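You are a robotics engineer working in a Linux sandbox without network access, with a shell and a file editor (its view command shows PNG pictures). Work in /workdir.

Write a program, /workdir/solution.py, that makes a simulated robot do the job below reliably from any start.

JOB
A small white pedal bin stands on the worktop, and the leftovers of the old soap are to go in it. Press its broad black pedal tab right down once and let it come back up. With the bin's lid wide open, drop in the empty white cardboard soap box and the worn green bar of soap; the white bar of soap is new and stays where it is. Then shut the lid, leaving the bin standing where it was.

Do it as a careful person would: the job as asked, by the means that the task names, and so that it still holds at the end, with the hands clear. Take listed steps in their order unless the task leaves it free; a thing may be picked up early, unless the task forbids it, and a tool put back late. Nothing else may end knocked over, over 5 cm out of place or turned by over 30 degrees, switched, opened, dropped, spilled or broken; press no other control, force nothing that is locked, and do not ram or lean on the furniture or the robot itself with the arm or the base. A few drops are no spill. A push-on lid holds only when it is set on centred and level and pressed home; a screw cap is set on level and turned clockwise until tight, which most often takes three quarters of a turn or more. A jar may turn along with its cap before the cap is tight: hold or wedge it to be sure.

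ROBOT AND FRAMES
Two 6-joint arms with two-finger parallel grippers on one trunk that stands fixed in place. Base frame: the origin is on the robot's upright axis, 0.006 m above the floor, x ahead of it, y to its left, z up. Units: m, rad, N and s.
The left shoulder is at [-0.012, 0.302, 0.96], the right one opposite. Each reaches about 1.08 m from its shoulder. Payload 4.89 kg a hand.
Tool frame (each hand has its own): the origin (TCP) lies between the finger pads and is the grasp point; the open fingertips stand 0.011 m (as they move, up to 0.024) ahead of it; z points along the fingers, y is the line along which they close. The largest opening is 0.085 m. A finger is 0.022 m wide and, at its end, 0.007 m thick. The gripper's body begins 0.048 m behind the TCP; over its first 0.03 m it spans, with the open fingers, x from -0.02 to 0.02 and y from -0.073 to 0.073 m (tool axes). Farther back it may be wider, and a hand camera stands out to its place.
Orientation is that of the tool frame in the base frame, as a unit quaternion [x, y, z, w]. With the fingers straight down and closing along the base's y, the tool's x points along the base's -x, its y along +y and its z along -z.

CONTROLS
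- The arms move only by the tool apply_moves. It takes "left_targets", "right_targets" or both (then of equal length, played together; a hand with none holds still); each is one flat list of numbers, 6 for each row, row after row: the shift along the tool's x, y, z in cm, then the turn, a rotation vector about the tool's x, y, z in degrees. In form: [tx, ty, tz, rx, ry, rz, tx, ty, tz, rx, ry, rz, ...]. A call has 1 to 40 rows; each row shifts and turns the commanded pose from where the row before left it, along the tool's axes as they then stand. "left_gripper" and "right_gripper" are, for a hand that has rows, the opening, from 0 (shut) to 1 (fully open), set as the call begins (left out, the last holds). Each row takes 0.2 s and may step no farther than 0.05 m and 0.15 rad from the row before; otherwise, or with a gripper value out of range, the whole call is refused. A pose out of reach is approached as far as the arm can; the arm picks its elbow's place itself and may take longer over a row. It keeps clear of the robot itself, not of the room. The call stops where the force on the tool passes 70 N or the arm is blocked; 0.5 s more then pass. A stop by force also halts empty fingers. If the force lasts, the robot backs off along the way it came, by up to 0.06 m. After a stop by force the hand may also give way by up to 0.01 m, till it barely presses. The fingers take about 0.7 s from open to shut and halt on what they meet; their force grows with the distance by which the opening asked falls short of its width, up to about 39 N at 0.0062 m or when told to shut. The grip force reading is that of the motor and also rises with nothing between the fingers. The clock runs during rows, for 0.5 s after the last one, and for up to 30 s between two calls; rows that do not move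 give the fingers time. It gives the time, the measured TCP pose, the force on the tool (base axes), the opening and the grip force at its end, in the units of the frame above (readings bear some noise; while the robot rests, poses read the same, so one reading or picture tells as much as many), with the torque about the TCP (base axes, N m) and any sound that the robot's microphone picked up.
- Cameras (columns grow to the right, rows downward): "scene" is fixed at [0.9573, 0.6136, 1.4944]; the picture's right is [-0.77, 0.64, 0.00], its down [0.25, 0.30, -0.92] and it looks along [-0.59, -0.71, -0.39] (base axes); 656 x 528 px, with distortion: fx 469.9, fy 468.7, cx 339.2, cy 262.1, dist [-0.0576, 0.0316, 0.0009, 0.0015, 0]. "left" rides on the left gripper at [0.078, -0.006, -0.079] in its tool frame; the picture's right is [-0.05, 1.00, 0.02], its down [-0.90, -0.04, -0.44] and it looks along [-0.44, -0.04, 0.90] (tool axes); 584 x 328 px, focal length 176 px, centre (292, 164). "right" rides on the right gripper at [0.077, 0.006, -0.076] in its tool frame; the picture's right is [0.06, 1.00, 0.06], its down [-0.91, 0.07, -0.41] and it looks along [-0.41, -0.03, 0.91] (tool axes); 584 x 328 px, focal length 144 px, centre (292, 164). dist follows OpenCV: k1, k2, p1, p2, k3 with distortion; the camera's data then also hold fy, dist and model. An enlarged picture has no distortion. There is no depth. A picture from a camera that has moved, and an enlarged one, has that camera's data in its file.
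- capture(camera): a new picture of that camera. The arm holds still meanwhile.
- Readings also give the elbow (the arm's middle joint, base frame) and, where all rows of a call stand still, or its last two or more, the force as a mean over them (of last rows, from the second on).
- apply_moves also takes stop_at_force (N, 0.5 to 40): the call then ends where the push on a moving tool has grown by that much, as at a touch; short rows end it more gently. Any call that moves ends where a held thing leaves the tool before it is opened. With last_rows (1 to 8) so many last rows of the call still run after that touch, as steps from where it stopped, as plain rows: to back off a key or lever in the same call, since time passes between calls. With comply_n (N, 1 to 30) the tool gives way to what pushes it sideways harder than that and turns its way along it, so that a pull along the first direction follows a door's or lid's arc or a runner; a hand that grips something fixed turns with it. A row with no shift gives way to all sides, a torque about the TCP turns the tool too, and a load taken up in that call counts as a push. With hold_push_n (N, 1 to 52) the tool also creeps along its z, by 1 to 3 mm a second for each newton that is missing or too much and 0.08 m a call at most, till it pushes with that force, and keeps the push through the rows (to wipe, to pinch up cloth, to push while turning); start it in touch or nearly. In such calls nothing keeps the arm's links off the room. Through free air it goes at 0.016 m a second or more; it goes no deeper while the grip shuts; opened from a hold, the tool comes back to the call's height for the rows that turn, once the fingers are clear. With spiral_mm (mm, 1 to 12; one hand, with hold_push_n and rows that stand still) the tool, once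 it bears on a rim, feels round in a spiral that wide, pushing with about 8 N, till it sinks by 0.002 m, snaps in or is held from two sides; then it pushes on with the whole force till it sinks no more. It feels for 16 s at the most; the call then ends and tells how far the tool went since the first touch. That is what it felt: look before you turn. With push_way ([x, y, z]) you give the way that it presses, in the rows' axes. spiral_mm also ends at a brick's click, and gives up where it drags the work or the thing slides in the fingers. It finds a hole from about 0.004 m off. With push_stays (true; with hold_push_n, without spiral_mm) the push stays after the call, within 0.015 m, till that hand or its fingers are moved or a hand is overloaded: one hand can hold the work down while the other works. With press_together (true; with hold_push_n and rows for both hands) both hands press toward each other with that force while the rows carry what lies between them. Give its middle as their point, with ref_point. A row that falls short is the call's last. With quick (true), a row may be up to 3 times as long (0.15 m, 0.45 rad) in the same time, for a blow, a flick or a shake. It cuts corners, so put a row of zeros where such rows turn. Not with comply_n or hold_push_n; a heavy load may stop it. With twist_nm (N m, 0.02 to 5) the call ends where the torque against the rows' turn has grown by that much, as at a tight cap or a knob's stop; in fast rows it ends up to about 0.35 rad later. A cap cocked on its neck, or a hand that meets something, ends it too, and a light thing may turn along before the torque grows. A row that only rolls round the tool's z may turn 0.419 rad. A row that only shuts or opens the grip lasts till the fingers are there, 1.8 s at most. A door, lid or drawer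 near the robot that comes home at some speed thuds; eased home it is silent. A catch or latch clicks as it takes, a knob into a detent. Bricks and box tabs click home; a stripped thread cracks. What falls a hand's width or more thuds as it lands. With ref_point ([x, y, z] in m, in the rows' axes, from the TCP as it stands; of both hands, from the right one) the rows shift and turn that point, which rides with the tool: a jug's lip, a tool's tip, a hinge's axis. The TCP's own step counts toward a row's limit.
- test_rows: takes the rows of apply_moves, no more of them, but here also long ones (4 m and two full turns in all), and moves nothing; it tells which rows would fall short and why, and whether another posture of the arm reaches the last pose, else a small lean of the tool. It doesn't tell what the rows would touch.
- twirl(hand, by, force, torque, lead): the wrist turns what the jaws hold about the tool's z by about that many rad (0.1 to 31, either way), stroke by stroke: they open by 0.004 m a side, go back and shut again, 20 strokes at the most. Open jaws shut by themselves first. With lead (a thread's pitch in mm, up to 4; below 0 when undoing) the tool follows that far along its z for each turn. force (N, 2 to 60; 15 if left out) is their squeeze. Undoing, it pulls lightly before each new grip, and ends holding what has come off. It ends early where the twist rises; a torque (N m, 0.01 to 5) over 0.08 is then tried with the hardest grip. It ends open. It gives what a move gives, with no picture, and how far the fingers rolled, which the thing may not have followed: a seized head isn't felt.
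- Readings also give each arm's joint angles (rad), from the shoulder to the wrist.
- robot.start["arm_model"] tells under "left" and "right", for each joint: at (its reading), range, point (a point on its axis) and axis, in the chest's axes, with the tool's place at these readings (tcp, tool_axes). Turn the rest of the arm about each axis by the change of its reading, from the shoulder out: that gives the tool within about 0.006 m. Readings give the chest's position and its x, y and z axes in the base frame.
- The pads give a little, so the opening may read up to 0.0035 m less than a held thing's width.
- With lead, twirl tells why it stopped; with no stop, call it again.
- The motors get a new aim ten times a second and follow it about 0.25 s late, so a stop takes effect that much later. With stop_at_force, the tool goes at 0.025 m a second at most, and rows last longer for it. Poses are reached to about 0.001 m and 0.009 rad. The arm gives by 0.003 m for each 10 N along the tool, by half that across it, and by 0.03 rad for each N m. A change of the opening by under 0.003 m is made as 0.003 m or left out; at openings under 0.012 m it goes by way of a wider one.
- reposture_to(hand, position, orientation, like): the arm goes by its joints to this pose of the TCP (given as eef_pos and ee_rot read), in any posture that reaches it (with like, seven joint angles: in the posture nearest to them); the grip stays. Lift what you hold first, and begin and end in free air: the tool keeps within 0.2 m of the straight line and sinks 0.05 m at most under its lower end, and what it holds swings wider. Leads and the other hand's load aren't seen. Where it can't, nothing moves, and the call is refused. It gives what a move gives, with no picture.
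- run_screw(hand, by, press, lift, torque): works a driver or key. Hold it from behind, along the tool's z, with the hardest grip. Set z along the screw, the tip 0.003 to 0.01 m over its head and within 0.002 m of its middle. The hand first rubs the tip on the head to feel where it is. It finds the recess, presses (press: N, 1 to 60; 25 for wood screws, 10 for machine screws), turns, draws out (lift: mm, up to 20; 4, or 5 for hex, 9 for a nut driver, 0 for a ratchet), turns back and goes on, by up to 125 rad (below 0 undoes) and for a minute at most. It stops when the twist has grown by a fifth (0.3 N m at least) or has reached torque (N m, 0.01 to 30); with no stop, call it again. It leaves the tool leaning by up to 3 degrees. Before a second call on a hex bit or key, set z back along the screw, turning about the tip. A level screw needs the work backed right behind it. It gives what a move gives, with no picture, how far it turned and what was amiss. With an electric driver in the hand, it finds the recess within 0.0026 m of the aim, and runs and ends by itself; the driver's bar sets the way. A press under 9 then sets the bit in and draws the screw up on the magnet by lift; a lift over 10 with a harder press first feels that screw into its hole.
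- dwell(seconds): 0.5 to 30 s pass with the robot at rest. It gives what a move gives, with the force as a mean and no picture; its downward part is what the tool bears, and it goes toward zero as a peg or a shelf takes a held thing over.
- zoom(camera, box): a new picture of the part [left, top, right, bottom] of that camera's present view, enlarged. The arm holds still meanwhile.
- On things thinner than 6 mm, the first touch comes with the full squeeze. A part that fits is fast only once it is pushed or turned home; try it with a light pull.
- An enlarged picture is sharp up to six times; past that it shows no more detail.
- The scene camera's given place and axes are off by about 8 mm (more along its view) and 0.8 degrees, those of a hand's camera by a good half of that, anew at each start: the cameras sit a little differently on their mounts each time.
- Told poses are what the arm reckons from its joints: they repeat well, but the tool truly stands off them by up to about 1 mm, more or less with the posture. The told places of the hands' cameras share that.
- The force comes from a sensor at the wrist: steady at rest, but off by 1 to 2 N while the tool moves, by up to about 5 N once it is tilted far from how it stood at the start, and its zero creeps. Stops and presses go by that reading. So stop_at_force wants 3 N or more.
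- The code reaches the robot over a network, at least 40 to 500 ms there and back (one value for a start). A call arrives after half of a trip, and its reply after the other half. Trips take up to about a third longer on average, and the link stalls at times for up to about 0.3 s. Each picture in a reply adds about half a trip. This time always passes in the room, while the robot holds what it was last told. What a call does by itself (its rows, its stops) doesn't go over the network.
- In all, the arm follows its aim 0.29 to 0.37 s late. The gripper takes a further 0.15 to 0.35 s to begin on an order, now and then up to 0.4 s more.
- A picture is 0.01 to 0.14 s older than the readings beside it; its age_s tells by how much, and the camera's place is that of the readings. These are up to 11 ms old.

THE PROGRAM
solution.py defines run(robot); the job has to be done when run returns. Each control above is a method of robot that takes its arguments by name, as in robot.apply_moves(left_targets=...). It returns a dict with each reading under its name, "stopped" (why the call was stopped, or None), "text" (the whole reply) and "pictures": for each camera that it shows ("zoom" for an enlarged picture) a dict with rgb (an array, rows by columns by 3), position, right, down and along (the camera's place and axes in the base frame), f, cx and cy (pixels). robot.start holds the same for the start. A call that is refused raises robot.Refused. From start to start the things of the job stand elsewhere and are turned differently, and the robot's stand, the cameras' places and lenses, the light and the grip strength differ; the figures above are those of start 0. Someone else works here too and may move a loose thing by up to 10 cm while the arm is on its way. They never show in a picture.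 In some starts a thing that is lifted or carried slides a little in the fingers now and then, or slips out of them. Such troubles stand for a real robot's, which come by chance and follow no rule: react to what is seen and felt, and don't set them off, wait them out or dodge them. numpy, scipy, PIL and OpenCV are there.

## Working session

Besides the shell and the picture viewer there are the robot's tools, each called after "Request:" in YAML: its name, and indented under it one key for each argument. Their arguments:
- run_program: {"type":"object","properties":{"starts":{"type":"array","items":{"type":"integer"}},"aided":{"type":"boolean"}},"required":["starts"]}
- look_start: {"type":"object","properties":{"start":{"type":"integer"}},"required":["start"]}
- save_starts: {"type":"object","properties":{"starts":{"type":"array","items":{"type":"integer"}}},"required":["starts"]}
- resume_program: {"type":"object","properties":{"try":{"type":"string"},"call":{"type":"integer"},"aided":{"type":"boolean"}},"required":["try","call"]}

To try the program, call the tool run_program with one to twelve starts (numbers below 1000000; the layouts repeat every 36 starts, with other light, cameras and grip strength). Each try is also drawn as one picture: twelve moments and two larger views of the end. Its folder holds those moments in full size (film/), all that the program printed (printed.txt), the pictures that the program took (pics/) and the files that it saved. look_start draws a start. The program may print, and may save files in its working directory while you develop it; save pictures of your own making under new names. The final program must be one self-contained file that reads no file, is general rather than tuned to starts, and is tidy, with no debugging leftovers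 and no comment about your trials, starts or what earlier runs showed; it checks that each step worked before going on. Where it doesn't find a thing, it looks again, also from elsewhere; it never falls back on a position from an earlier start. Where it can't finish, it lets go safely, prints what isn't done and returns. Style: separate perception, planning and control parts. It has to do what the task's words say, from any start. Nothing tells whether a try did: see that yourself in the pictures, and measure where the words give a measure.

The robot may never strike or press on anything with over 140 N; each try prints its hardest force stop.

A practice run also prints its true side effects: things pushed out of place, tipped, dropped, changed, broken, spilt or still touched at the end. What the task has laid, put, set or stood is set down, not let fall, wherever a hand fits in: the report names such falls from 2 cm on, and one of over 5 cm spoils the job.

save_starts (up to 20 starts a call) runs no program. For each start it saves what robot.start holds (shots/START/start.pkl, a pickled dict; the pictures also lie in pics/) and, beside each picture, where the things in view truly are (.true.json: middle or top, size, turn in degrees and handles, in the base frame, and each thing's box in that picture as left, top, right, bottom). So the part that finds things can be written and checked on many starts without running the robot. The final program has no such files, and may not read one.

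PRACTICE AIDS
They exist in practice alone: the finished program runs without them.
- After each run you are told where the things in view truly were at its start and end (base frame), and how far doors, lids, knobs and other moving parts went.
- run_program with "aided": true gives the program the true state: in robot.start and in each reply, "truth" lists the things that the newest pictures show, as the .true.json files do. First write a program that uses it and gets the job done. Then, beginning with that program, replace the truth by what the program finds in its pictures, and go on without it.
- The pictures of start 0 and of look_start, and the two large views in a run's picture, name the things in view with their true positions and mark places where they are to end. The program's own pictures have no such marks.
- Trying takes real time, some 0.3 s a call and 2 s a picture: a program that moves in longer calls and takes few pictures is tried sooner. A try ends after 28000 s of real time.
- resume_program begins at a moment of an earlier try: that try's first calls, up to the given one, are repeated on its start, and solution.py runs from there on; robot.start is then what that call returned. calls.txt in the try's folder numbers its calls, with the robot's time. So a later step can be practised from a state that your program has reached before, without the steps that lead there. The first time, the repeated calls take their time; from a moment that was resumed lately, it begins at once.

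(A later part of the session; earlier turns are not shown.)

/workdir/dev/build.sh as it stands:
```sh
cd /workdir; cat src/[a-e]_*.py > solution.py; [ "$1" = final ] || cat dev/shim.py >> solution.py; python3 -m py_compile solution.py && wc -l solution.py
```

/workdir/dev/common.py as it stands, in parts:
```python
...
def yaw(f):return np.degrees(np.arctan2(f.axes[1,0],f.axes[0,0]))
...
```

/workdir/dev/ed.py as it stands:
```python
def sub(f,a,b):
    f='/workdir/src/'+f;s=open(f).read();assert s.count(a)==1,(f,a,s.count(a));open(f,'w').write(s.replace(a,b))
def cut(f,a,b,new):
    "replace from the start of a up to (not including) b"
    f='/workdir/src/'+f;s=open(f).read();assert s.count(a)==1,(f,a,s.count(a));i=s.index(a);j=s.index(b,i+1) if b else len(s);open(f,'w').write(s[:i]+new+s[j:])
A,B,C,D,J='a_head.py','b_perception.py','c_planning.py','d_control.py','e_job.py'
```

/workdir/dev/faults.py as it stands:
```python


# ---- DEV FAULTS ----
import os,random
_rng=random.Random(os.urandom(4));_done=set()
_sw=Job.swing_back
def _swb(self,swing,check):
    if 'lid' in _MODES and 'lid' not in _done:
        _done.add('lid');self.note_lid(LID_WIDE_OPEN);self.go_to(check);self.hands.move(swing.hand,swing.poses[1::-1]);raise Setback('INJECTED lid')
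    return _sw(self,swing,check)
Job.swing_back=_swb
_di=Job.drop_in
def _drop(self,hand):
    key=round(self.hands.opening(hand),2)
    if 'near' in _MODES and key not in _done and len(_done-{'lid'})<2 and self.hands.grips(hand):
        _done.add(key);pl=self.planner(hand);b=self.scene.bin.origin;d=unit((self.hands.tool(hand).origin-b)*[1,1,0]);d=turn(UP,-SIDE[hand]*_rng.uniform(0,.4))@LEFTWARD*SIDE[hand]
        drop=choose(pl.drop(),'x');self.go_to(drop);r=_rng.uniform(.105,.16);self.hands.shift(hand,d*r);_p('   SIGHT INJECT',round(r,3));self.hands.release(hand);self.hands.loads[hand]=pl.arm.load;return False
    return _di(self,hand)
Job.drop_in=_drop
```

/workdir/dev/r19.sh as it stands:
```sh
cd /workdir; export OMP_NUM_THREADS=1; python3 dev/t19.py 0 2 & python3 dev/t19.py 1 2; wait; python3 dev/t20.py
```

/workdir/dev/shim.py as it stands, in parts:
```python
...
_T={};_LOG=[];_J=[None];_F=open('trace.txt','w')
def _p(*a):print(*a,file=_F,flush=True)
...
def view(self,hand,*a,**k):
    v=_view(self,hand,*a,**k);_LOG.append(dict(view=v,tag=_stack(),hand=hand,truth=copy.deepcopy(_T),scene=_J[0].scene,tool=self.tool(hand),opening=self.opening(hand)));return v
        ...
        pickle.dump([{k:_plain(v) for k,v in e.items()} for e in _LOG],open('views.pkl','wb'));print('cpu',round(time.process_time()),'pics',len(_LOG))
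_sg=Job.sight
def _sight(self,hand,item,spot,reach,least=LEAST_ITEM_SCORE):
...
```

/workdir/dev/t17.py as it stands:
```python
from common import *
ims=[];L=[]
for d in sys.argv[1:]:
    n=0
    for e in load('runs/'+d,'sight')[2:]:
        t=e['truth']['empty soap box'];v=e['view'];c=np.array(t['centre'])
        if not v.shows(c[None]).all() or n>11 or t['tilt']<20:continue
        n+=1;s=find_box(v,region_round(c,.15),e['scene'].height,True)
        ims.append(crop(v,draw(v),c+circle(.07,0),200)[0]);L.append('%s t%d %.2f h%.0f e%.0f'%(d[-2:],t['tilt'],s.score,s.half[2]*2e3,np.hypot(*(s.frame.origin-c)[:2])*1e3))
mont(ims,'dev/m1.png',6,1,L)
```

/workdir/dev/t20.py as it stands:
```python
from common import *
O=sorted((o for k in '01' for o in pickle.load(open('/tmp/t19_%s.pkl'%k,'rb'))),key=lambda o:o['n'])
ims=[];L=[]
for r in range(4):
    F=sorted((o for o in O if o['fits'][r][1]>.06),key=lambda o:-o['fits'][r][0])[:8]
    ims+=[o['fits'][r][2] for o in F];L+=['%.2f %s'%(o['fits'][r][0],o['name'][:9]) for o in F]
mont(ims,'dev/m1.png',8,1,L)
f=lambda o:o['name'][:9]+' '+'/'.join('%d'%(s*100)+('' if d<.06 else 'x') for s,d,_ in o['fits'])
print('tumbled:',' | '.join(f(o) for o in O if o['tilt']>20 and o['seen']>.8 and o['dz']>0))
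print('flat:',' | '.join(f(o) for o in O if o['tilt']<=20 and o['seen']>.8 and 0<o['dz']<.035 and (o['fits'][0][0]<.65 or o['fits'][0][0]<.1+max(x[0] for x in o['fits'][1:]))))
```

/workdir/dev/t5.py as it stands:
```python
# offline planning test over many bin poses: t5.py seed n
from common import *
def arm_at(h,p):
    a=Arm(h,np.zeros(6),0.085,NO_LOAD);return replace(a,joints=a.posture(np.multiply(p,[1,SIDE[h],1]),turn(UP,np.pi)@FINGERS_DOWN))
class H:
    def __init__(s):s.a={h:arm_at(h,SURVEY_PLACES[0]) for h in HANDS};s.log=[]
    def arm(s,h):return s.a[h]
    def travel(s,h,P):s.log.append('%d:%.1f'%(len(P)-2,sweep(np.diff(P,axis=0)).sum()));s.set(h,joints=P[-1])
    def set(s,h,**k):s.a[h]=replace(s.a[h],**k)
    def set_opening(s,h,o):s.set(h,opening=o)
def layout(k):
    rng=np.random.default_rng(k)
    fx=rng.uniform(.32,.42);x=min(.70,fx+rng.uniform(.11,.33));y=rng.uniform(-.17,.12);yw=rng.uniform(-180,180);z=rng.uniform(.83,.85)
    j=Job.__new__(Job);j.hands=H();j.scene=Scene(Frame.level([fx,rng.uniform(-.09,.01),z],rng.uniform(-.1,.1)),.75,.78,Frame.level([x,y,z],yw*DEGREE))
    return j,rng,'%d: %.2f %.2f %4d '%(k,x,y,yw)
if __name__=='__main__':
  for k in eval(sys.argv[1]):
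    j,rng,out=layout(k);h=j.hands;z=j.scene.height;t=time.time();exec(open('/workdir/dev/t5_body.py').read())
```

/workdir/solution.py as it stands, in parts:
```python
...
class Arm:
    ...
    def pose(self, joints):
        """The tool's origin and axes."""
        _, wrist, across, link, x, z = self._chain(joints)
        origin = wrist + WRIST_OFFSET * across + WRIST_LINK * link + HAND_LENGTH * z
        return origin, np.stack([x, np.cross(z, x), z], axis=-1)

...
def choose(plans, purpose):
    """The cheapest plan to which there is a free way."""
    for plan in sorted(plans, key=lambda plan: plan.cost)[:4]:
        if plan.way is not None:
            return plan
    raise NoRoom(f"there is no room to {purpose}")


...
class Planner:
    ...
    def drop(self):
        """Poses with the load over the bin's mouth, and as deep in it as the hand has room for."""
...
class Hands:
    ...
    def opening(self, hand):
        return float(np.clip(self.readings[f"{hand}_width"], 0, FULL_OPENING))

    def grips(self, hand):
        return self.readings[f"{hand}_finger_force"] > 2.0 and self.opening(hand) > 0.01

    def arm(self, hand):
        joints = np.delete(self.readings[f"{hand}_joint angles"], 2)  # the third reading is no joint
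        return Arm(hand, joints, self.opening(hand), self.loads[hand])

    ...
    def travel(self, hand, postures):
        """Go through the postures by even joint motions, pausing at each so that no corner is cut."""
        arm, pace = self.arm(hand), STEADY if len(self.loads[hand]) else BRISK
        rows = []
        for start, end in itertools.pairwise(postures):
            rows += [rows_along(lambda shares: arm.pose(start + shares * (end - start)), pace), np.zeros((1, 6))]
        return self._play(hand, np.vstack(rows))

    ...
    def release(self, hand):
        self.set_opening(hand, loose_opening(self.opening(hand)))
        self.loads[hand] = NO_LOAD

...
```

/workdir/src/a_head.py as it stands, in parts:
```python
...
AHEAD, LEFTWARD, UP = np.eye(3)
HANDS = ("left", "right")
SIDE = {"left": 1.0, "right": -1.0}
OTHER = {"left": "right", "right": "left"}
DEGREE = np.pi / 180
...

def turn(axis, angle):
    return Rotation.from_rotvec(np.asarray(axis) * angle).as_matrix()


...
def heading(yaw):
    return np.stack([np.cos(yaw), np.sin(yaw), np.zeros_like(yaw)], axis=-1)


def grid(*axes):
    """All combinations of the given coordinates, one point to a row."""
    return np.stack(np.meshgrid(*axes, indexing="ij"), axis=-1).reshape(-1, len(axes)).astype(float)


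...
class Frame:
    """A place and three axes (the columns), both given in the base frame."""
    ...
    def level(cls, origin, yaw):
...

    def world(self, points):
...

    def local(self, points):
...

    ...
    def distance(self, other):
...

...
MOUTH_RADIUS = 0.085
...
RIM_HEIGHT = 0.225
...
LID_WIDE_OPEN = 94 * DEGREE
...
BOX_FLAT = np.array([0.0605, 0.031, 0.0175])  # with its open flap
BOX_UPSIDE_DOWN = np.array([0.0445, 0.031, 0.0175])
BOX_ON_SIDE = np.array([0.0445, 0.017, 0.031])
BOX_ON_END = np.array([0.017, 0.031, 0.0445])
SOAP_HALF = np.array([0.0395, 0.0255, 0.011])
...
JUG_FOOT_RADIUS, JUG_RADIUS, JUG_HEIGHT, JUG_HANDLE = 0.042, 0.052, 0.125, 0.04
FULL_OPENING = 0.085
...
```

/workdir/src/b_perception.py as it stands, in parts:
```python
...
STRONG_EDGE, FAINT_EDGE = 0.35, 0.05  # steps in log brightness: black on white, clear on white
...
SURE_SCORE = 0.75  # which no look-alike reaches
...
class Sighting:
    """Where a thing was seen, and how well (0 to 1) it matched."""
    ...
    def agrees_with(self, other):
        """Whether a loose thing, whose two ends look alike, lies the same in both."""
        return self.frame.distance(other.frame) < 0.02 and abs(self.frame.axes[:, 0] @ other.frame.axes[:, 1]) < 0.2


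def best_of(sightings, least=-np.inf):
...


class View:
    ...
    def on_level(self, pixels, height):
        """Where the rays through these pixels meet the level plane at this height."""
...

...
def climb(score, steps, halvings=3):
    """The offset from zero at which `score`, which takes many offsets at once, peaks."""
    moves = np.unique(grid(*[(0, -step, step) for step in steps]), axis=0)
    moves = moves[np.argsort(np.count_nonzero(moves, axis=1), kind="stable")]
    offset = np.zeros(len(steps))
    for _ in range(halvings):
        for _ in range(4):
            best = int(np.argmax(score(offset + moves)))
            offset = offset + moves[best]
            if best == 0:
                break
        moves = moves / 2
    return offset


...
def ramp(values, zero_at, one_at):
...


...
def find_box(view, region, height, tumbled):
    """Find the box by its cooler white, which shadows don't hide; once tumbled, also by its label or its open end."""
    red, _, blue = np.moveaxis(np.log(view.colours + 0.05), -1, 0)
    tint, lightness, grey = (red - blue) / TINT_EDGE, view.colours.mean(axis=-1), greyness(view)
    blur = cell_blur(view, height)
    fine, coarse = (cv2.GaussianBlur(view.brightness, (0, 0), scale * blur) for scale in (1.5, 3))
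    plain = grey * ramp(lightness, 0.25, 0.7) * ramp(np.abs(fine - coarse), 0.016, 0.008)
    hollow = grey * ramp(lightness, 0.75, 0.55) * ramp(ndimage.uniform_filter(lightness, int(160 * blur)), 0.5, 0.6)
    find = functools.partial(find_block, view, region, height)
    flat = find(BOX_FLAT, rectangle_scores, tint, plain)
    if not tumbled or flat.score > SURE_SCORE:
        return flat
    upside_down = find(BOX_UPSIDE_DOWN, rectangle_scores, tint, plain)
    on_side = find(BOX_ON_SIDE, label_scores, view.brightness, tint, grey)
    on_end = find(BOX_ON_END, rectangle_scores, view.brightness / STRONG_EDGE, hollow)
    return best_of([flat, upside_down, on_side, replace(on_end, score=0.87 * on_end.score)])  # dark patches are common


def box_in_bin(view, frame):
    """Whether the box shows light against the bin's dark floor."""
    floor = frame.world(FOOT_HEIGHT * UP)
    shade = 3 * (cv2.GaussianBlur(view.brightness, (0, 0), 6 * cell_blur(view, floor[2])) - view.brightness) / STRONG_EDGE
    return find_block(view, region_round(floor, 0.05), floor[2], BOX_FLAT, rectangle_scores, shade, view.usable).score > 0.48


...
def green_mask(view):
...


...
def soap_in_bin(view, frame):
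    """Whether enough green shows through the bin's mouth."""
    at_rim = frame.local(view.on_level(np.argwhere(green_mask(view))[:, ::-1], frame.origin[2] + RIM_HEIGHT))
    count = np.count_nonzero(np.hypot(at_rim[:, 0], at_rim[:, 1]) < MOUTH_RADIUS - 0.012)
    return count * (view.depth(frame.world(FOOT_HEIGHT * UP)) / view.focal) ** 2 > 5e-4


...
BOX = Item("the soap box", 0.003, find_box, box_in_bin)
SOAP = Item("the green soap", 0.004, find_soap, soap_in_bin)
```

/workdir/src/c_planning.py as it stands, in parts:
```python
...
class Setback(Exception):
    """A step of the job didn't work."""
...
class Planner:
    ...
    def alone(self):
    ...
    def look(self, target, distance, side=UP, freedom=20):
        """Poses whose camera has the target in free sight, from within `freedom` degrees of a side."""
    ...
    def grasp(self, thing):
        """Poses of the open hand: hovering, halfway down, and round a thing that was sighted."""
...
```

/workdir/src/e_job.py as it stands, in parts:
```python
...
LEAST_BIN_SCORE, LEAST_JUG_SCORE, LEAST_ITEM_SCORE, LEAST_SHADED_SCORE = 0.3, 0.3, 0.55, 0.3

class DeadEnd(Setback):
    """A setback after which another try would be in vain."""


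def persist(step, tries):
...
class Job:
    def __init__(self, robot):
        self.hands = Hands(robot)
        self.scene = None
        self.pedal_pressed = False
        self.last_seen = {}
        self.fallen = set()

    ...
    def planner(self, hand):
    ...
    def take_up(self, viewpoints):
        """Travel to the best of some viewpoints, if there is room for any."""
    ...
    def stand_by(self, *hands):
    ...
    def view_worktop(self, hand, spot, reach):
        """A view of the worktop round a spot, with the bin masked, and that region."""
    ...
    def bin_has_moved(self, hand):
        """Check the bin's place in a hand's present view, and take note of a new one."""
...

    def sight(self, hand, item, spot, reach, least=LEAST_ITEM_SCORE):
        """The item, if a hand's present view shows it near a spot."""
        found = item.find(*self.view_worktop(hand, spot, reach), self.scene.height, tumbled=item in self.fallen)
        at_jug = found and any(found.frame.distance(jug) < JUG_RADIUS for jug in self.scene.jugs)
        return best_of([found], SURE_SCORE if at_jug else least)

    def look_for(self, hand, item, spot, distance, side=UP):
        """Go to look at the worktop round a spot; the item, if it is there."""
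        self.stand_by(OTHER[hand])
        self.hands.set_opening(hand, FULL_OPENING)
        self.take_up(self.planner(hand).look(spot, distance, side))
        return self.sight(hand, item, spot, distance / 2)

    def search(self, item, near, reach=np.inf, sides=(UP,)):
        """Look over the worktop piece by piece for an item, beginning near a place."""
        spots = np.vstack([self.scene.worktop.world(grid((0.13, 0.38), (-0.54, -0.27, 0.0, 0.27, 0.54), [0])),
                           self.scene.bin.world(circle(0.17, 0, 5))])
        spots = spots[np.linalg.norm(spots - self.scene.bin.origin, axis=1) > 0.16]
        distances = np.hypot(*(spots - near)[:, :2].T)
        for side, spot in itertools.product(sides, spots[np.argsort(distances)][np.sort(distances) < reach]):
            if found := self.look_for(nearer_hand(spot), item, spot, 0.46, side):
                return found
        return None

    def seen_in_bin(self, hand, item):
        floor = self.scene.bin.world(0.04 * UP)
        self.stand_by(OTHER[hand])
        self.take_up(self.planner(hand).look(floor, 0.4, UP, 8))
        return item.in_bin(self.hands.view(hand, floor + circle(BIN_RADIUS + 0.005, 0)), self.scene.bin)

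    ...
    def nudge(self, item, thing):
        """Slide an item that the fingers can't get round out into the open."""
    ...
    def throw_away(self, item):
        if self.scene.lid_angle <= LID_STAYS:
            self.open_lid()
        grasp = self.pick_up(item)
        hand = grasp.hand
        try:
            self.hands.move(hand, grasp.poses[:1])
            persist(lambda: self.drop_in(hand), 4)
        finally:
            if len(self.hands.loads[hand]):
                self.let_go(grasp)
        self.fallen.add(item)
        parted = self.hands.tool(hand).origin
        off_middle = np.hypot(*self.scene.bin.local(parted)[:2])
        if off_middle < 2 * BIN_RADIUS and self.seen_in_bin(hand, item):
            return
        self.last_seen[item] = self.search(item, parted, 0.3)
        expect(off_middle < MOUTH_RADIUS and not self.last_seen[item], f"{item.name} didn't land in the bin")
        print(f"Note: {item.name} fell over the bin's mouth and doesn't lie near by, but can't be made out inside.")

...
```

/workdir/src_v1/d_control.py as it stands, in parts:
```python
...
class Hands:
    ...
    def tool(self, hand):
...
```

View /workdir/dev/m1.png

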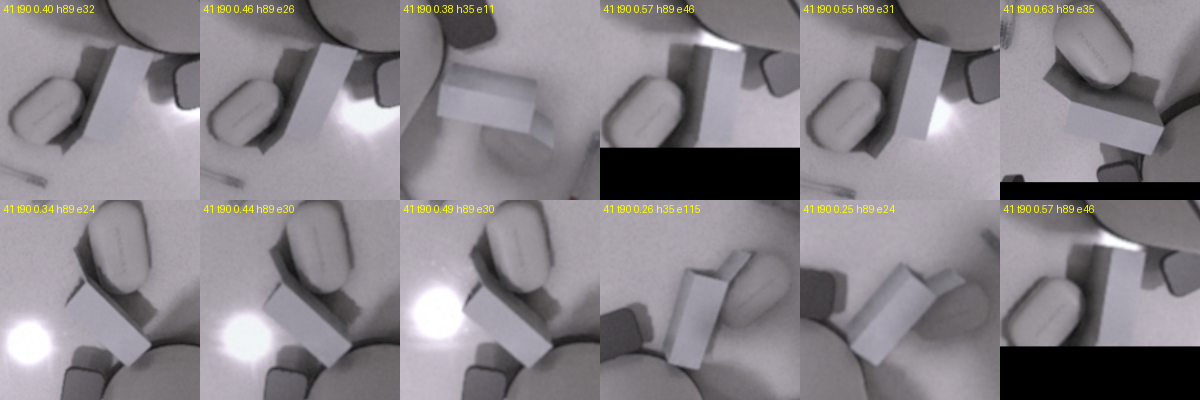

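```bash
cd /workdir/dev; python3 - <<'E'
from ed import *
cut(B,'    upside_down = find(','def box_in_bin','''    on_end = find(BOX_ON_END, rectangle_scores, view.brightness / STRONG_EDGE, hollow)
    return best_of([flat, find(BOX_UPSIDE_DOWN, rectangle_scores, tint, plain),
                    find(BOX_ON_SIDE, rectangle_scores, tint, plain),
                    find(BOX_ON_SIDE, label_scores, view.brightness, tint, grey),
                    replace(on_end, score=0.87 * on_end.score)])  # dark patches are common


''')
sub(B,'ramp(lightness, 0.75, 0.55)','ramp(lightness, 0.65, 0.45)')
E
cd ..; sed -i "s/^mont(.*/print(' | '.join(L))/" dev/t17.py; OMP_NUM_THREADS=1 python3 dev/t17.py 018_start41 016_start46 017_start42
```

```text
41 t90 0.79 h62 e14 | 41 t90 0.52 h62 e12 | 41 t90 0.38 h35 e11 | 41 t90 0.79 h62 e16 | 41 t90 0.52 h89 e31 | 41 t90 0.62 h89 e35 | 41 t90 0.35 h62 e11 | 41 t90 0.41 h89 e30 | 41 t90 0.45 h89 e30 | 41 t90 0.36 h62 e12 | 41 t90 0.35 h62 e10 | 41 t90 0.77 h62 e16 | 46 t90 0.52 h89 e7 | 46 t90 0.56 h89 e8 | 46 t90 0.78 h89 e2 | 46 t90 0.76 h89 e7 | 46 t90 0.82 h89 e11 | 42 t90 0.71 h89 e4 | 42 t90 0.60 h89 e7 | 42 t90 0.74 h89 e7 | 42 t90 0.83 h89 e7 | 42 t90 0.79 h89 e7 | 42 t90 0.60 h89 e5
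```

```bash
cd /workdir/dev; python3 - <<'E'
from ed import *
sub(B,'find(BOX_ON_SIDE, rectangle_scores, tint, plain)','find(BOX_ON_SIDE, rectangle_scores, tint + 2 * ramp(lightness, 1.0, 0.4), plain)')
sub(B,'ramp(lightness, 0.65, 0.45)','ramp(lightness, 0.75, 0.55)')
E
cd ..; OMP_NUM_THREADS=1 python3 dev/t17.py 018_start41; sed -i 's/ramp(lightness, 1.0, 0.4), plain)/ramp(lightness, 1.0, 0.4), grey * ramp(lightness, 0.25, 0.7))/' src/b_perception.py;  OMP_NUM_THREADS=1 python3 dev/t17.py 018_start41; sed -i 's/range(4)/range(5)/' dev/t20.py; bash dev/r19.sh | tail -1
```

```text
41 t90 0.90 h62 e14 | 41 t90 0.60 h62 e12 | 41 t90 0.57 h62 e14 | 41 t90 0.80 h62 e16 | 41 t90 0.55 h89 e31 | 41 t90 0.63 h89 e35 | 41 t90 0.40 h62 e21 | 41 t90 0.44 h89 e30 | 41 t90 0.49 h89 e30 | 41 t90 0.48 h62 e16 | 41 t90 0.50 h62 e16 | 41 t90 0.78 h62 e16
41 t90 0.95 h62 e13 | 41 t90 0.62 h62 e12 | 41 t90 0.66 h62 e14 | 41 t90 0.92 h62 e16 | 41 t90 0.55 h89 e31 | 41 t90 0.63 h89 e35 | 41 t90 0.44 h62 e21 | 41 t90 0.48 h62 e55 | 41 t90 0.53 h62 e58 | 41 t90 0.60 h62 e15 | 41 t90 0.63 h62 e16 | 41 t90 0.88 h62 e16
flat: 07s39 0 b 57/19x/62/53/33x
```

View /workdir/dev/m1.png

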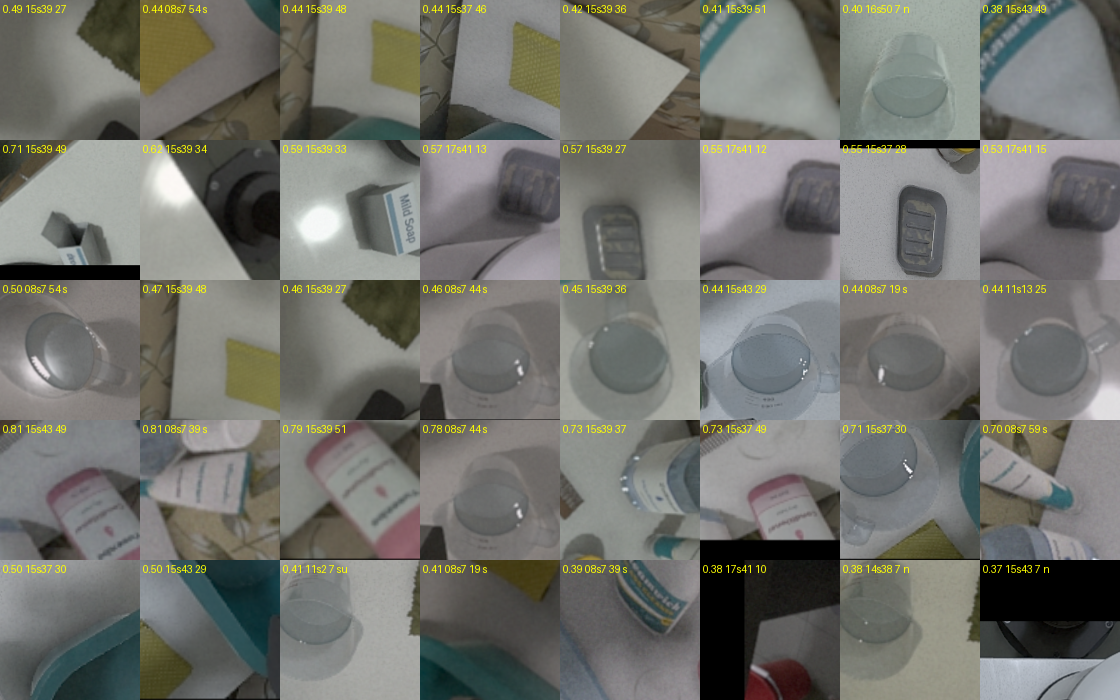

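```bash
cd /workdir; sed -i 's/ramp(lightness, 1.0, 0.4), grey \* ramp(lightness, 0.25, 0.7))/ramp(lightness, 1.0, 0.4), plain)/' src/b_perception.py; cd dev; python3 - <<'E'
from ed import *
sub(J,'self.fallen = set()','self.fell_at = {}')
sub(J,'''        found = item.find(*self.view_worktop(hand, spot, reach), self.scene.height, tumbled=item in self.fallen)
''','''        tumbled = item in self.fell_at and np.hypot(*(spot - self.fell_at[item])[:2]) < TUMBLE_REACH
        found = item.find(*self.view_worktop(hand, spot, reach), self.scene.height, tumbled)
''')
sub(J,'''        self.fallen.add(item)
        parted = self.hands.tool(hand).origin
''','''        parted = self.fell_at[item] = self.hands.tool(hand).origin
''')
sub(J,'self.search(item, parted, 0.3)','self.search(item, parted, TUMBLE_REACH)')
sub(J,'\n\n\nclass DeadEnd','\nTUMBLE_REACH = 0.33  # how far a thing may bounce from under the hand\n\n\nclass DeadEnd')
sub(J,'''        floor = self.scene.bin.world(0.04 * UP)
        self.stand_by(OTHER[hand])
''','''        self.stand_by(OTHER[hand])
        floor = self.scene.bin.world(0.04 * UP)
''')
sub(J,'''        self.last_seen[item] = self.search(item, parted''','''        if self.bin_has_moved(OTHER[hand]) and self.seen_in_bin(hand, item):
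            return
        self.last_seen[item] = self.search(item, parted''')
E
cd ..; cat >> dev/t20.py <<'E'
for r in range(5):print(r,[(round(o['fits'][r][0],2),o['name'][:8]) for o in sorted((o for o in O if o['fits'][r][1]>.06),key=lambda o:-o['fits'][r][0])[:5]])
E
bash dev/r19.sh | tail -2; sed -n '/def hover_over/,/def drop_in/p' src/e_job.py | head -30
```

```text
3 [(0.63, '08s7 44 '), (0.56, '14s15 17'), (0.51, '14s38 7 '), (0.5, '08s7 19 '), (0.49, '15s37 30')]
4 [(0.5, '15s37 30'), (0.5, '15s43 29'), (0.41, '11s2 7 s'), (0.41, '08s7 19 '), (0.39, '08s7 39 ')]
    def hover_over(self, item):
        """Bring a hand over the item, following it if it has been moved; the plan to grasp it."""
        near, checked = self.scene.bin.origin, None
        for _ in range(6):
            guess = self.last_seen[item] or self.search(item, near, sides=(UP, UP - 0.7 * AHEAD))
            expect(guess, f"{item.name} is nowhere to be seen", DeadEnd)
            hand, near = self.hand_for(guess), guess.frame.origin
            thing = self.last_seen[item] = self.look_for(hand, item, near, 0.36)
            if not thing or thing.frame.distance(guess.frame) > 0.04:
                continue
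            grasps = self.planner(hand).grasp(thing)
            if not grasps:
                self.nudge(item, thing)
                continue
            grasp = choose(grasps, f"grasp {item.name}")
            self.hands.set_opening(hand, grasp.planner.arm.opening)
            self.go_to(grasp)
            under_hand = self.sight(hand, item, thing.frame.origin, 0.12, LEAST_SHADED_SCORE)
            if any(other and thing.agrees_with(other) for other in (under_hand, checked)):
                return grasp
            checked = thing
        raise Setback(f"{item.name} can't be made out from close by")

    def pick_up(self, item):
        grasp = self.hover_over(item)
        hand, thing = grasp.hand, self.last_seen[item]
        hover, halfway, held = grasp.poses
        width = 2 * thing.half[1]
        self.hands.feel(hand, [halfway, held])
        if self.hands.tool(hand).distance(held) < 0.005:
```

```bash
cd /workdir/dev; python3 - <<'E'
from ed import *
cut(J,'    def sight(self','    def search(self','''    def sight(self, hand, item, spot, reach):
        """The item, if a hand's present view shows it near a spot; where it was last seen, a faint match will do."""
        tumbled = item in self.fell_at and np.hypot(*(spot - self.fell_at[item])[:2]) < TUMBLE_REACH
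        found = item.find(*self.view_worktop(hand, spot, reach), self.scene.height, tumbled)
        if found and found.agrees_with(self.last_seen[item]):
            return best_of([found], LEAST_SHADED_SCORE)
        at_jug = found and any(found.frame.distance(jug) < JUG_RADIUS for jug in self.scene.jugs)
        return best_of([found], SURE_SCORE if at_jug else LEAST_ITEM_SCORE)

    def look_for(self, hand, item, spot, distance, side=UP):
        """Go to look at the worktop round a spot; the item, if it is there."""
        self.stand_by(OTHER[hand])
        self.hands.set_opening(hand, FULL_OPENING)
        self.take_up(self.planner(hand).look(spot, distance, side))
        return self.sight(hand, item, spot, distance / 2)

''')
sub(J,'''            under_hand = self.sight(hand, item, thing.frame.origin, 0.12, LEAST_SHADED_SCORE)
            if any(other and thing.agrees_with(other) for other in (under_hand, checked)):
''','''            if thing.agrees_with(self.sight(hand, item, thing.frame.origin, 0.12)) or thing.agrees_with(checked):
''')
sub(J,'''raise Setback(f"{item.name} can't be made out from close''','''raise DeadEnd(f"{item.name} can't be made out from close''')
sub(B,'''        return self.frame.distance(other.frame) < 0.02 and abs(self.frame.axes[:, 0] @ other.frame.axes[:, 1]) < 0.2
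''','''        return (other is not None and self.frame.distance(other.frame) < 0.02
                and abs(self.frame.axes[:, 0] @ other.frame.axes[:, 1]) < 0.2)
''')
sub(J,'found.frame.distance(jug) < JUG_RADIUS','apart(found.frame.origin, jug.origin) < JUG_RADIUS')
sub(J,'np.hypot(*(spot - self.fell_at[item])[:2])','apart(spot, self.fell_at[item])')
sub(J,'np.hypot(*(spots - near)[:, :2].T)','apart(spots, near)')
sub(J,'np.linalg.norm(spots - self.scene.bin.origin, axis=1)','apart(spots, self.scene.bin.origin)')
sub(J,'np.hypot(*self.scene.bin.local(parted)[:2])','apart(parted, self.scene.bin.origin)')
sub(A,'def turn(axis','''def apart(first, second):
    """The distance between points as seen from above."""
    return np.linalg.norm((first - second)[..., :2], axis=-1)


def turn(axis''')
sub(B,'''    at_rim = frame.local(view.on_level(np.argwhere(green_mask(view))[:, ::-1], frame.origin[2] + RIM_HEIGHT))
    count = np.count_nonzero(np.hypot(at_rim[:, 0], at_rim[:, 1]) < MOUTH_RADIUS - 0.012)''','''    at_rim = view.on_level(np.argwhere(green_mask(view))[:, ::-1], frame.origin[2] + RIM_HEIGHT)
    count = np.count_nonzero(apart(at_rim, frame.origin) < MOUTH_RADIUS - 0.012)''')
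s=open('shim.py').read();i=s.index('_sg=Job.sight')
open('shim.py','w').write(s[:i]+'''_sg=Job.sight;_LAST=[None]
for _it in(BOX,SOAP):
    def _w(f):
        def g(*a,**k):_LAST[0]=f(*a,**k);return _LAST[0]
        return g
    object.__setattr__(_it,'find',_w(_it.find))
def _sight(self,hand,item,spot,reach):
    r=_sg(self,hand,item,spot,reach);s=_LAST[0];t=_T.get('empty soap box' if item is BOX else 'bar of soap')
    _p('   SIGHT',item.name,'ok' if r else 'no',s and ('%.2f'%s.score,s.frame.origin.round(3).tolist(),round(np.arctan2(*s.frame.axes[1::-1,0])/DEGREE),float(s.half[2])),'true',t and (t['centre'],t['yaw']%180,t['tilt']));return r
Job.sight=_sight
''')
E
cat > t21.py <<'E'
from t5 import *
from collections import Counter
C=Counter()
for k in eval(sys.argv[1]):
    j,rng,out=layout(k);h=j.hands
    if abs(yaw(j.scene.bin))<40:continue
    j.stand_by(*HANDS);j.scene=replace(j.scene,lid_angle=LID_WIDE_OPEN)
    for half,hd in((BOX_FLAT,'left'),(SOAP_HALF,'right'))*2:
        b=np.radians(rng.uniform(70,150))*SIDE[hd];yw=rng.uniform(0,3.14);gap=rng.uniform(0,.03);r=.1
        while 1:
            f=Frame.level(j.scene.bin.origin+r*heading(b)+half[2]*UP,yw);r+=.002
            if j.scene.distance(f.world(grid(*[np.linspace(-a,a,7) for a in half[:2]],[0])),-1).min()>gap:break
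        if j.scene.worktop.local(f.origin)[0]<.01:continue
        th=Sighting(f,1,half)
        r='grasp' if any(j.planner(q).alone().grasp(th) for q in HANDS) else 'nudge' if any(j.planner(q).nudge(th) for q in HANDS) else 'none'
        C[hd,r]+=1
        if r=='none':print(out,hd,j.scene.bin.local(f.origin).round(2)[:2],round((np.degrees(yw-b))%180),round(gap*1e3))
print(C)
E
cd ..; OMP_NUM_THREADS=1 python3 dev/t21.py 'range(40)'
```

```text
2: 0.52 0.07 -146  right [0.13 0.08] 142 13
2: 0.52 0.07 -146  right [ 0.13 -0.  ] 90 12
4: 0.64 0.11 -150  right [0.15 0.01] 135 5
7: 0.69 0.05  -98  right [0.15 0.01] 144 8
8: 0.68 -0.08  103  left [ 0.14 -0.01] 99 14
9: 0.58 0.00   99  right [-0.12  0.07] 121 0
12: 0.66 -0.12 -115  right [0.13 0.02] 94 8
16: 0.58 -0.14  -54  right [ 0.13 -0.07] 30 5
22: 0.51 -0.14   55  right [-0.14 -0.05] 122 11
23: 0.64 -0.13 -139  right [0.12 0.08] 166 2
26: 0.53 -0.15   76  left [0.11 0.08] 105 8
33: 0.60 0.09  -88  right [ 0.13 -0.  ] 98 3
38: 0.53 0.04   48  right [-0.12 -0.07] 175 7
Counter({('left', 'grasp'): 52, ('right', 'grasp'): 47, ('left', 'nudge'): 14, ('right', 'none'): 11, ('right', 'nudge'): 9, ('left', 'none'): 2})
```

```bash
cd /workdir; python3 - <<'E'
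s=open('dev/faults.py').read();i=s.index('_di=Job.drop_in')
open('dev/faults.py','w').write(s[:i]+'''_di=Job.drop_in
def _drop(self,hand):
    key='box' if not self.fell_at else 'soap' if self.hands.opening(hand)<.055 and self.hands.opening(hand)>.042 else 'box'
    if 'near' in _MODES and key not in _done and self.hands.grips(hand):
        _done.add(key);pl=self.planner(hand);w=choose(pl.drop(),'x').way;P=np.vstack([np.linspace(a,b,40) for a,b in zip(w,w[1:])]);r=_rng.uniform(.07,.17)
        k=int(np.argmax(apart(pl.arm.pose(P)[0],self.scene.bin.origin)<r));self.hands.travel(hand,np.vstack([w[:k//40+1],P[k]]));_p('   SIGHT INJECT',round(r,3));self.hands.release(hand);self.hands.loads[hand]=pl.arm.load;return
    return _di(self,hand)
Job.drop_in=_drop
_ho=Job.hover_over
def _hov(self,item):
    if 'nudge' in _MODES and ('n',item) not in _done:
        _done.add(('n',item));self.nudge(item,self.last_seen[item])
    return _ho(self,item)
Job.hover_over=_hov
''')
E
bash dev/build.sh; cat dev/faults.py >> solution.py; echo "_MODES={'near'}" >> solution.py
```

```text
1738 solution.py
```

Request:
run_program:
  starts: [36,41,44,45,48,54]
  aided: true

```text
start 36: the program ran to its end; ended at 399 s after 129 calls; force stops 0; side effects: none; picture: runs/019_start36/film.png
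truly, at the start (base frame, m): pedal middle [0.592, -0.039, 0.885], turned to -0.0 degrees (shut 0.0, open 6.0); pedal bin lid middle [0.495, -0.107, 1.089], turned to -0.0 degrees (shut 0.0, open 94.0); empty soap box middle [0.535, 0.19, 0.87], turned -95.0 degrees; pedal bin middle [0.494, -0.108, 0.959], turned 125.0 degrees; bar of soap middle [0.575, -0.415, 0.857], turned 65.0 degrees
truly, at the end (base frame, m): pedal middle [0.592, -0.039, 0.885], turned to -0.0 degrees (shut 0.0, open 6.0); pedal bin lid middle [0.495, -0.107, 1.089], turned to -0.0 degrees (shut 0.0, open 94.0); empty soap box middle [0.477, -0.112, 0.894], turned -28.0 degrees; pedal bin middle [0.494, -0.108, 0.959], turned 125.0 degrees; bar of soap middle [0.45, -0.123, 0.915], turned 54.0 degrees
truly, parts that move: pedal turns from 0 (shut) to 6 (open) degrees: -0 at the start, -0 to 6.5 on the way, -0 at the end; pedal bin lid turns from 0 (shut) to 94 (open) degrees: -0 at the start, -0 to 94 on the way, -0 at the end; left wash counter cupboard door turns from 0 (shut) to 94 (open) degrees: 0 at the start, 0 to 0 on the way, 0 at the end; top left wash counter drawer slides from 0 (shut) to 605 (open) mm: 0 at the start, 0 to 0 on the way, 0 at the end; top right wash counter drawer slides from 0 (shut) to 605 (open) mm: 0 at the start, 0 to 0 on the way, 0 at the end; second right wash counter drawer slides from 0 (shut) to 605 (open) mm: -0 at the start, -0 to -0 on the way, -0 at the end; third right wash counter drawer slides from 0 (shut) to 605 (open) mm: 0 at the start, 0 to 0 on the way, 0 at the end; right wash counter cupboard door turns from 0 (shut) to 94 (open) degrees: 0 at the start, 0 to 0 on the way, 0 at the end
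Trying again, as the soap box didn't land in the bin.
Trying again, as the green soap didn't land in the bin.
Trying again, as there is no room to get at the green soap.
The soap box and the green soap are in the bin, and its lid is shut.
cpu 41 pics 37

start 41: the program ran to its end; ended at 299 s after 116 calls; force stops 0; side effects: none; picture: runs/019_start41/film.png
truly, at the start (base frame, m): pedal middle [0.603, 0.135, 0.871], turned to -0.0 degrees (shut 0.0, open 6.0); pedal bin lid middle [0.689, 0.053, 1.075], turned to -0.0 degrees (shut 0.0, open 94.0); empty soap box middle [0.458, 0.378, 0.855], turned -154.0 degrees; pedal bin middle [0.69, 0.052, 0.944], turned -134.0 degrees; bar of soap middle [0.438, -0.118, 0.843], turned 50.0 degrees
truly, at the end (base frame, m): pedal middle [0.603, 0.135, 0.871], turned to -0.0 degrees (shut 0.0, open 6.0); pedal bin lid middle [0.689, 0.053, 1.075], turned to -0.0 degrees (shut 0.0, open 94.0); empty soap box middle [0.685, 0.079, 0.879], turned -168.0 degrees; pedal bin middle [0.69, 0.052, 0.944], turned -134.0 degrees; bar of soap middle [0.712, 0.012, 0.867], turned -154.0 degrees
truly, parts that move: pedal turns from 0 (shut) to 6 (open) degrees: -0 at the start, -0 to 6.5 on the way, -0 at the end; pedal bin lid turns from 0 (shut) to 94 (open) degrees: -0 at the start, -0 to 92.4 on the way, -0 at the end; top left wash counter drawer slides from 0 (shut) to 605 (open) mm: 0 at the start, 0 to 0 on the way, 0 at the end; left wash counter cupboard door turns from 0 (shut) to 94 (open) degrees: 0 at the start, 0 to 0 on the way, 0 at the end; second left wash counter drawer slides from 0 (shut) to 605 (open) mm: 0 at the start, 0 to 0 on the way, 0 at the end; conditioner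 bottle flip lid turns from 0 (shut) to 150 (open) degrees: -0 at the start, -0 to -0 on the way, -0 at the end; right wash counter cupboard door turns from 0 (shut) to 94 (open) degrees: 0 at the start, 0 to 0 on the way, 0 at the end; right wall cabinet door turns from 0 (shut) to 108 (open) degrees: 0 at the start, 0 to 0 on the way, 0 at the end
Trying again, as the soap box didn't land in the bin.
Trying again, as the green soap didn't land in the bin.
The soap box and the green soap are in the bin, and its lid is shut.
cpu 27 pics 34

start 44: the program ran to its end; ended at 320 s after 116 calls; force stops 0; side effects: none; picture: runs/019_start44/film.png
truly, at the start (base frame, m): pedal middle [0.587, -0.182, 0.881], turned to -0.0 degrees (shut 0.0, open 6.0); pedal bin lid middle [0.566, -0.065, 1.085], turned to -0.0 degrees (shut 0.0, open 94.0); empty soap box middle [0.542, 0.296, 0.866], turned 80.0 degrees; pedal bin middle [0.566, -0.064, 0.955], turned 10.0 degrees; bar of soap middle [0.516, -0.303, 0.853], turned -94.0 degrees
truly, at the end (base frame, m): pedal middle [0.587, -0.182, 0.881], turned to -0.0 degrees (shut 0.0, open 6.0); pedal bin lid middle [0.547, 0.05, 1.166], turned to 94.0 degrees (shut 0.0, open 94.0); empty soap box middle [0.727, -0.129, 0.859], turned 49.0 degrees; pedal bin middle [0.566, -0.064, 0.955], turned 10.0 degrees; bar of soap middle [0.516, -0.303, 0.853], turned -94.0 degrees; wiping rag middle [0.67, -0.304, 0.848], its own corners [[0.748, -0.24, 0.844], [0.718, -0.384, 0.845], [0.688, -0.384, 0.843], [0.732, -0.246, 0.851]], 54% lying open; soap dish middle [0.862, 0.047, 0.854], turned -106.0 degrees; tumbler middle [0.972, -0.059, 0.892], turned 48.0 degrees; soap case middle [1.065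, -0.014, 1.106], turned -103.0 degrees; soap case lid middle [1.065, -0.014, 1.124], turned -103.0 degrees; bar of soap middle [0.709, 0.189, 0.856], turned -114.0 degrees; measuring jug middle [0.601, -0.504, 0.905], turned -112.0 degrees; lid middle [0.915, 0.171, 0.891], turned -142.0 degrees; body butter jar middle [0.915, 0.171, 0.867], turned -142.0 degrees
truly, parts that move: pedal turns from 0 (shut) to 6 (open) degrees: -0 at the start, -0 to 6.5 on the way, -0 at the end; pedal bin lid turns from 0 (shut) to 94 (open) degrees: -0 at the start, -0 to 94 on the way, 94 at the end; top left wash counter drawer slides from 0 (shut) to 605 (open) mm: 0 at the start, 0 to 0 on the way, 0 at the end; second left wash counter drawer slides from 0 (shut) to 605 (open) mm: 0 at the start, 0 to 0 on the way, 0 at the end; third left wash counter drawer slides from 0 (shut) to 605 (open) mm: 0 at the start, 0 to 0 on the way, 0 at the end; soap pump slides from 0 (shut) to 13 (open) mm: -0 at the start, -0 to -0 on the way, -0 at the end
Trying again, as the lid can't be made out.
Trying again, as the fingers didn't close on the soap box.
Trying again, as the soap box didn't land in the bin.
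Trying again, as the fingers didn't close on the soap box.
Trying again, as the fingers didn't close on the soap box.
Trying again, as the fingers didn't close on the soap box.
Stopping, as the fingers didn't close on the soap box. Not done: drop the soap box in, drop the green soap in, shut the lid.
cpu 108 pics 31

start 45: the program ran to its end; ended at 337 s after 104 calls; force stops 0; side effects: used soap was dropped, not set down; picture: runs/019_start45/film.png
truly, at the start (base frame, m): pedal middle [0.692, 0.143, 0.88], turned to -0.0 degrees (shut 0.0, open 6.0); pedal bin lid middle [0.659, 0.029, 1.084], turned to -0.0 degrees (shut 0.0, open 94.0); empty soap box middle [0.517, 0.351, 0.864], turned 43.0 degrees; pedal bin middle [0.659, 0.027, 0.953], turned 164.0 degrees; bar of soap middle [0.603, -0.375, 0.852], turned 53.0 degrees
truly, at the end (base frame, m): pedal middle [0.692, 0.143, 0.88], turned to -0.0 degrees (shut 0.0, open 6.0); pedal bin lid middle [0.627, -0.084, 1.165], turned to 94.0 degrees (shut 0.0, open 94.0); empty soap box middle [0.675, 0.031, 0.882], turned 15.0 degrees; pedal bin middle [0.659, 0.027, 0.953], turned 164.0 degrees; bar of soap middle [0.844, 0.016, 0.852], turned 172.0 degrees
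truly, parts that move: pedal turns from 0 (shut) to 6 (open) degrees: -0 at the start, -0 to 6.5 on the way, -0 at the end; pedal bin lid turns from 0 (shut) to 94 (open) degrees: -0 at the start, -0 to 94 on the way, 94 at the end; top left wash counter drawer slides from 0 (shut) to 605 (open) mm: 0 at the start, 0 to 0 on the way, 0 at the end; second left wash counter drawer slides from 0 (shut) to 605 (open) mm: 0 at the start, 0 to 0 on the way, 0 at the end; left wash counter cupboard door turns from 0 (shut) to 94 (open) degrees: 0 at the start, 0 to 0 on the way, 0 at the end; top right wash counter drawer slides from 0 (shut) to 605 (open) mm: 0 at the start, 0 to 0 on the way, 0 at the end; second right wash counter drawer slides from 0 (shut) to 605 (open) mm: -0 at the start, -0 to -0 on the way, -0 at the end; third right wash counter drawer slides from 0 (shut) to 605 (open) mm: 0 at the start, 0 to 0 on the way, 0 at the end
Trying again, as the soap box didn't land in the bin.
Trying again, as the green soap didn't land in the bin.
Trying again, as there is no room to get at the green soap.
Trying again, as there is no room to get at the green soap.
Trying again, as there is no room to get at the green soap.
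Trying again, as there is no room to get at the green soap.
Stopping, as there is no room to get at the green soap. Not done: drop the green soap in, shut the lid.
cpu 48 pics 32

start 48: the program ran to its end; ended at 250 s after 101 calls; force stops 0; side effects: soap box was dropped, not set down; picture: runs/019_start48/film.png
truly, at the start (base frame, m): pedal middle [0.457, -0.112, 0.881], turned to -0.0 degrees (shut 0.0, open 6.0); pedal bin lid middle [0.565, -0.064, 1.085], turned to -0.0 degrees (shut 0.0, open 94.0); empty soap box middle [0.538, 0.334, 0.865], turned -88.0 degrees; pedal bin middle [0.566, -0.064, 0.954], turned -66.0 degrees; bar of soap middle [0.528, -0.565, 0.853], turned -77.0 degrees
truly, at the end (base frame, m): pedal middle [0.457, -0.112, 0.881], turned to -0.0 degrees (shut 0.0, open 6.0); pedal bin lid middle [0.672, -0.016, 1.166], turned to 94.0 degrees (shut 0.0, open 94.0); empty soap box middle [0.547, 0.098, 0.865], turned -88.0 degrees; pedal bin middle [0.566, -0.064, 0.954], turned -66.0 degrees; bar of soap middle [0.528, -0.565, 0.853], turned -77.0 degrees; bar of soap middle [0.716, 0.165, 0.856], turned -116.0 degrees; toothbrush middle [0.778, 0.261, 0.85], turned -174.0 degrees; toothbrush middle [0.76, 0.36, 0.85], turned 154.0 degrees; lid middle [0.943, 0.166, 0.89], turned 144.0 degrees; soap dish middle [0.866, 0.025, 0.854], turned -69.0 degrees; body butter jar middle [0.943, 0.166, 0.866], turned 144.0 degrees; comb middle [0.933, 0.325, 0.844], turned 92.0 degrees; lid middle [1.075, 0.242, 1.043], turned -20.0 degrees; soap case middle [1.049, -0.044, 1.106], turned -97.0 degrees; soap case lid middle [1.049, -0.044, 1.124], turned -97.0 degrees
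truly, parts that move: pedal turns from 0 (shut) to 6 (open) degrees: -0 at the start, -0 to 6.5 on the way, -0 at the end; pedal bin lid turns from 0 (shut) to 94 (open) degrees: -0 at the start, -0 to 94 on the way, 94 at the end; right wall cabinet door turns from 0 (shut) to 108 (open) degrees: 0 at the start, 0 to 0 on the way, 0 at the end; right wash counter cupboard door turns from 0 (shut) to 94 (open) degrees: 0 at the start, 0 to 0 on the way, 0 at the end; top left wash counter drawer slides from 0 (shut) to 605 (open) mm: 0 at the start, 0 to 0 on the way, 0 at the end; second left wash counter drawer slides from 0 (shut) to 605 (open) mm: 0 at the start, 0 to 0 on the way, 0 at the end; conditioner bottle flip lid turns from 0 (shut) to 150 (open) degrees: -0 at the start, -0 to -0 on the way, -0 at the end
Trying again, as the soap box didn't land in the bin.
Stopping, as the soap box can't be made out from close by. Not done: drop the soap box in, drop the green soap in, shut the lid.
cpu 71 pics 38

start 54: the program ran to its end; ended at 688 s after 193 calls; force stops 0; side effects: soap box on the floor; picture: runs/019_start54/film.png
truly, at the start (base frame, m): pedal middle [0.438, -0.031, 0.882], turned to -0.0 degrees (shut 0.0, open 6.0); pedal bin lid middle [0.539, 0.033, 1.086], turned to -0.0 degrees (shut 0.0, open 94.0); empty soap box middle [0.456, 0.348, 0.867], turned 69.0 degrees; pedal bin middle [0.54, 0.033, 0.956], turned -58.0 degrees; bar of soap middle [0.516, -0.328, 0.854], turned 159.0 degrees
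truly, at the end (base frame, m): pedal middle [0.439, -0.031, 0.882], turned to -0.0 degrees (shut 0.0, open 6.0); pedal bin lid middle [0.638, 0.095, 1.167], turned to 94.0 degrees (shut 0.0, open 94.0); empty soap box middle [0.455, 0.231, 0.02], turned -97.0 degrees; pedal bin middle [0.54, 0.033, 0.956], turned -58.0 degrees; bar of soap middle [0.516, -0.328, 0.854], turned 159.0 degrees; wiping rag middle [0.747, -0.209, 0.848], its own corners [[0.816, -0.136, 0.845], [0.805, -0.283, 0.846], [0.775, -0.287, 0.844], [0.801, -0.144, 0.852]], 54% lying open; tumbler middle [1.056, -0.026, 0.893], turned 102.0 degrees; soap dish middle [0.89, 0.168, 0.855], turned -101.0 degrees; soap case middle [1.084, 0.145, 1.107], turned -95.0 degrees; soap case lid middle [1.084, 0.145, 1.125], turned -95.0 degrees; soap pump middle [1.121, -0.333, 1.151], slid to -0.0 (shut 0.0, open 0.013); measuring jug middle [0.744, -0.498, 0.906], turned -51.0 degrees
truly, parts that move: pedal turns from 0 (shut) to 6 (open) degrees: -0 at the start, -0 to 6.5 on the way, -0 at the end; pedal bin lid turns from 0 (shut) to 94 (open) degrees: -0 at the start, -0 to 94 on the way, 94 at the end; right wash counter cupboard door turns from 0 (shut) to 94 (open) degrees: 0 at the start, 0 to 0 on the way, 0 at the end; left wash counter cupboard door turns from 0 (shut) to 94 (open) degrees: 0 at the start, 0 to 0 on the way, 0 at the end; top left wash counter drawer slides from 0 (shut) to 605 (open) mm: 0 at the start, 0 to 0 on the way, 0 at the end; second left wash counter drawer slides from 0 (shut) to 605 (open) mm: 0 at the start, 0 to 0 on the way, 0 at the end; conditioner bottle flip lid turns from 0 (shut) to 150 (open) degrees: -0 at the start, -0 to -0 on the way, -0 at the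 end; soap pump slides from 0 (shut) to 13 (open) mm: -0 at the start, -0 to -0 on the way, -0 at the end
Trying again, as the soap box didn't land in the bin.
Stopping, as the soap box can't be made out from close by. Not done: drop the soap box in, drop the green soap in, shut the lid.
cpu 153 pics 65
```

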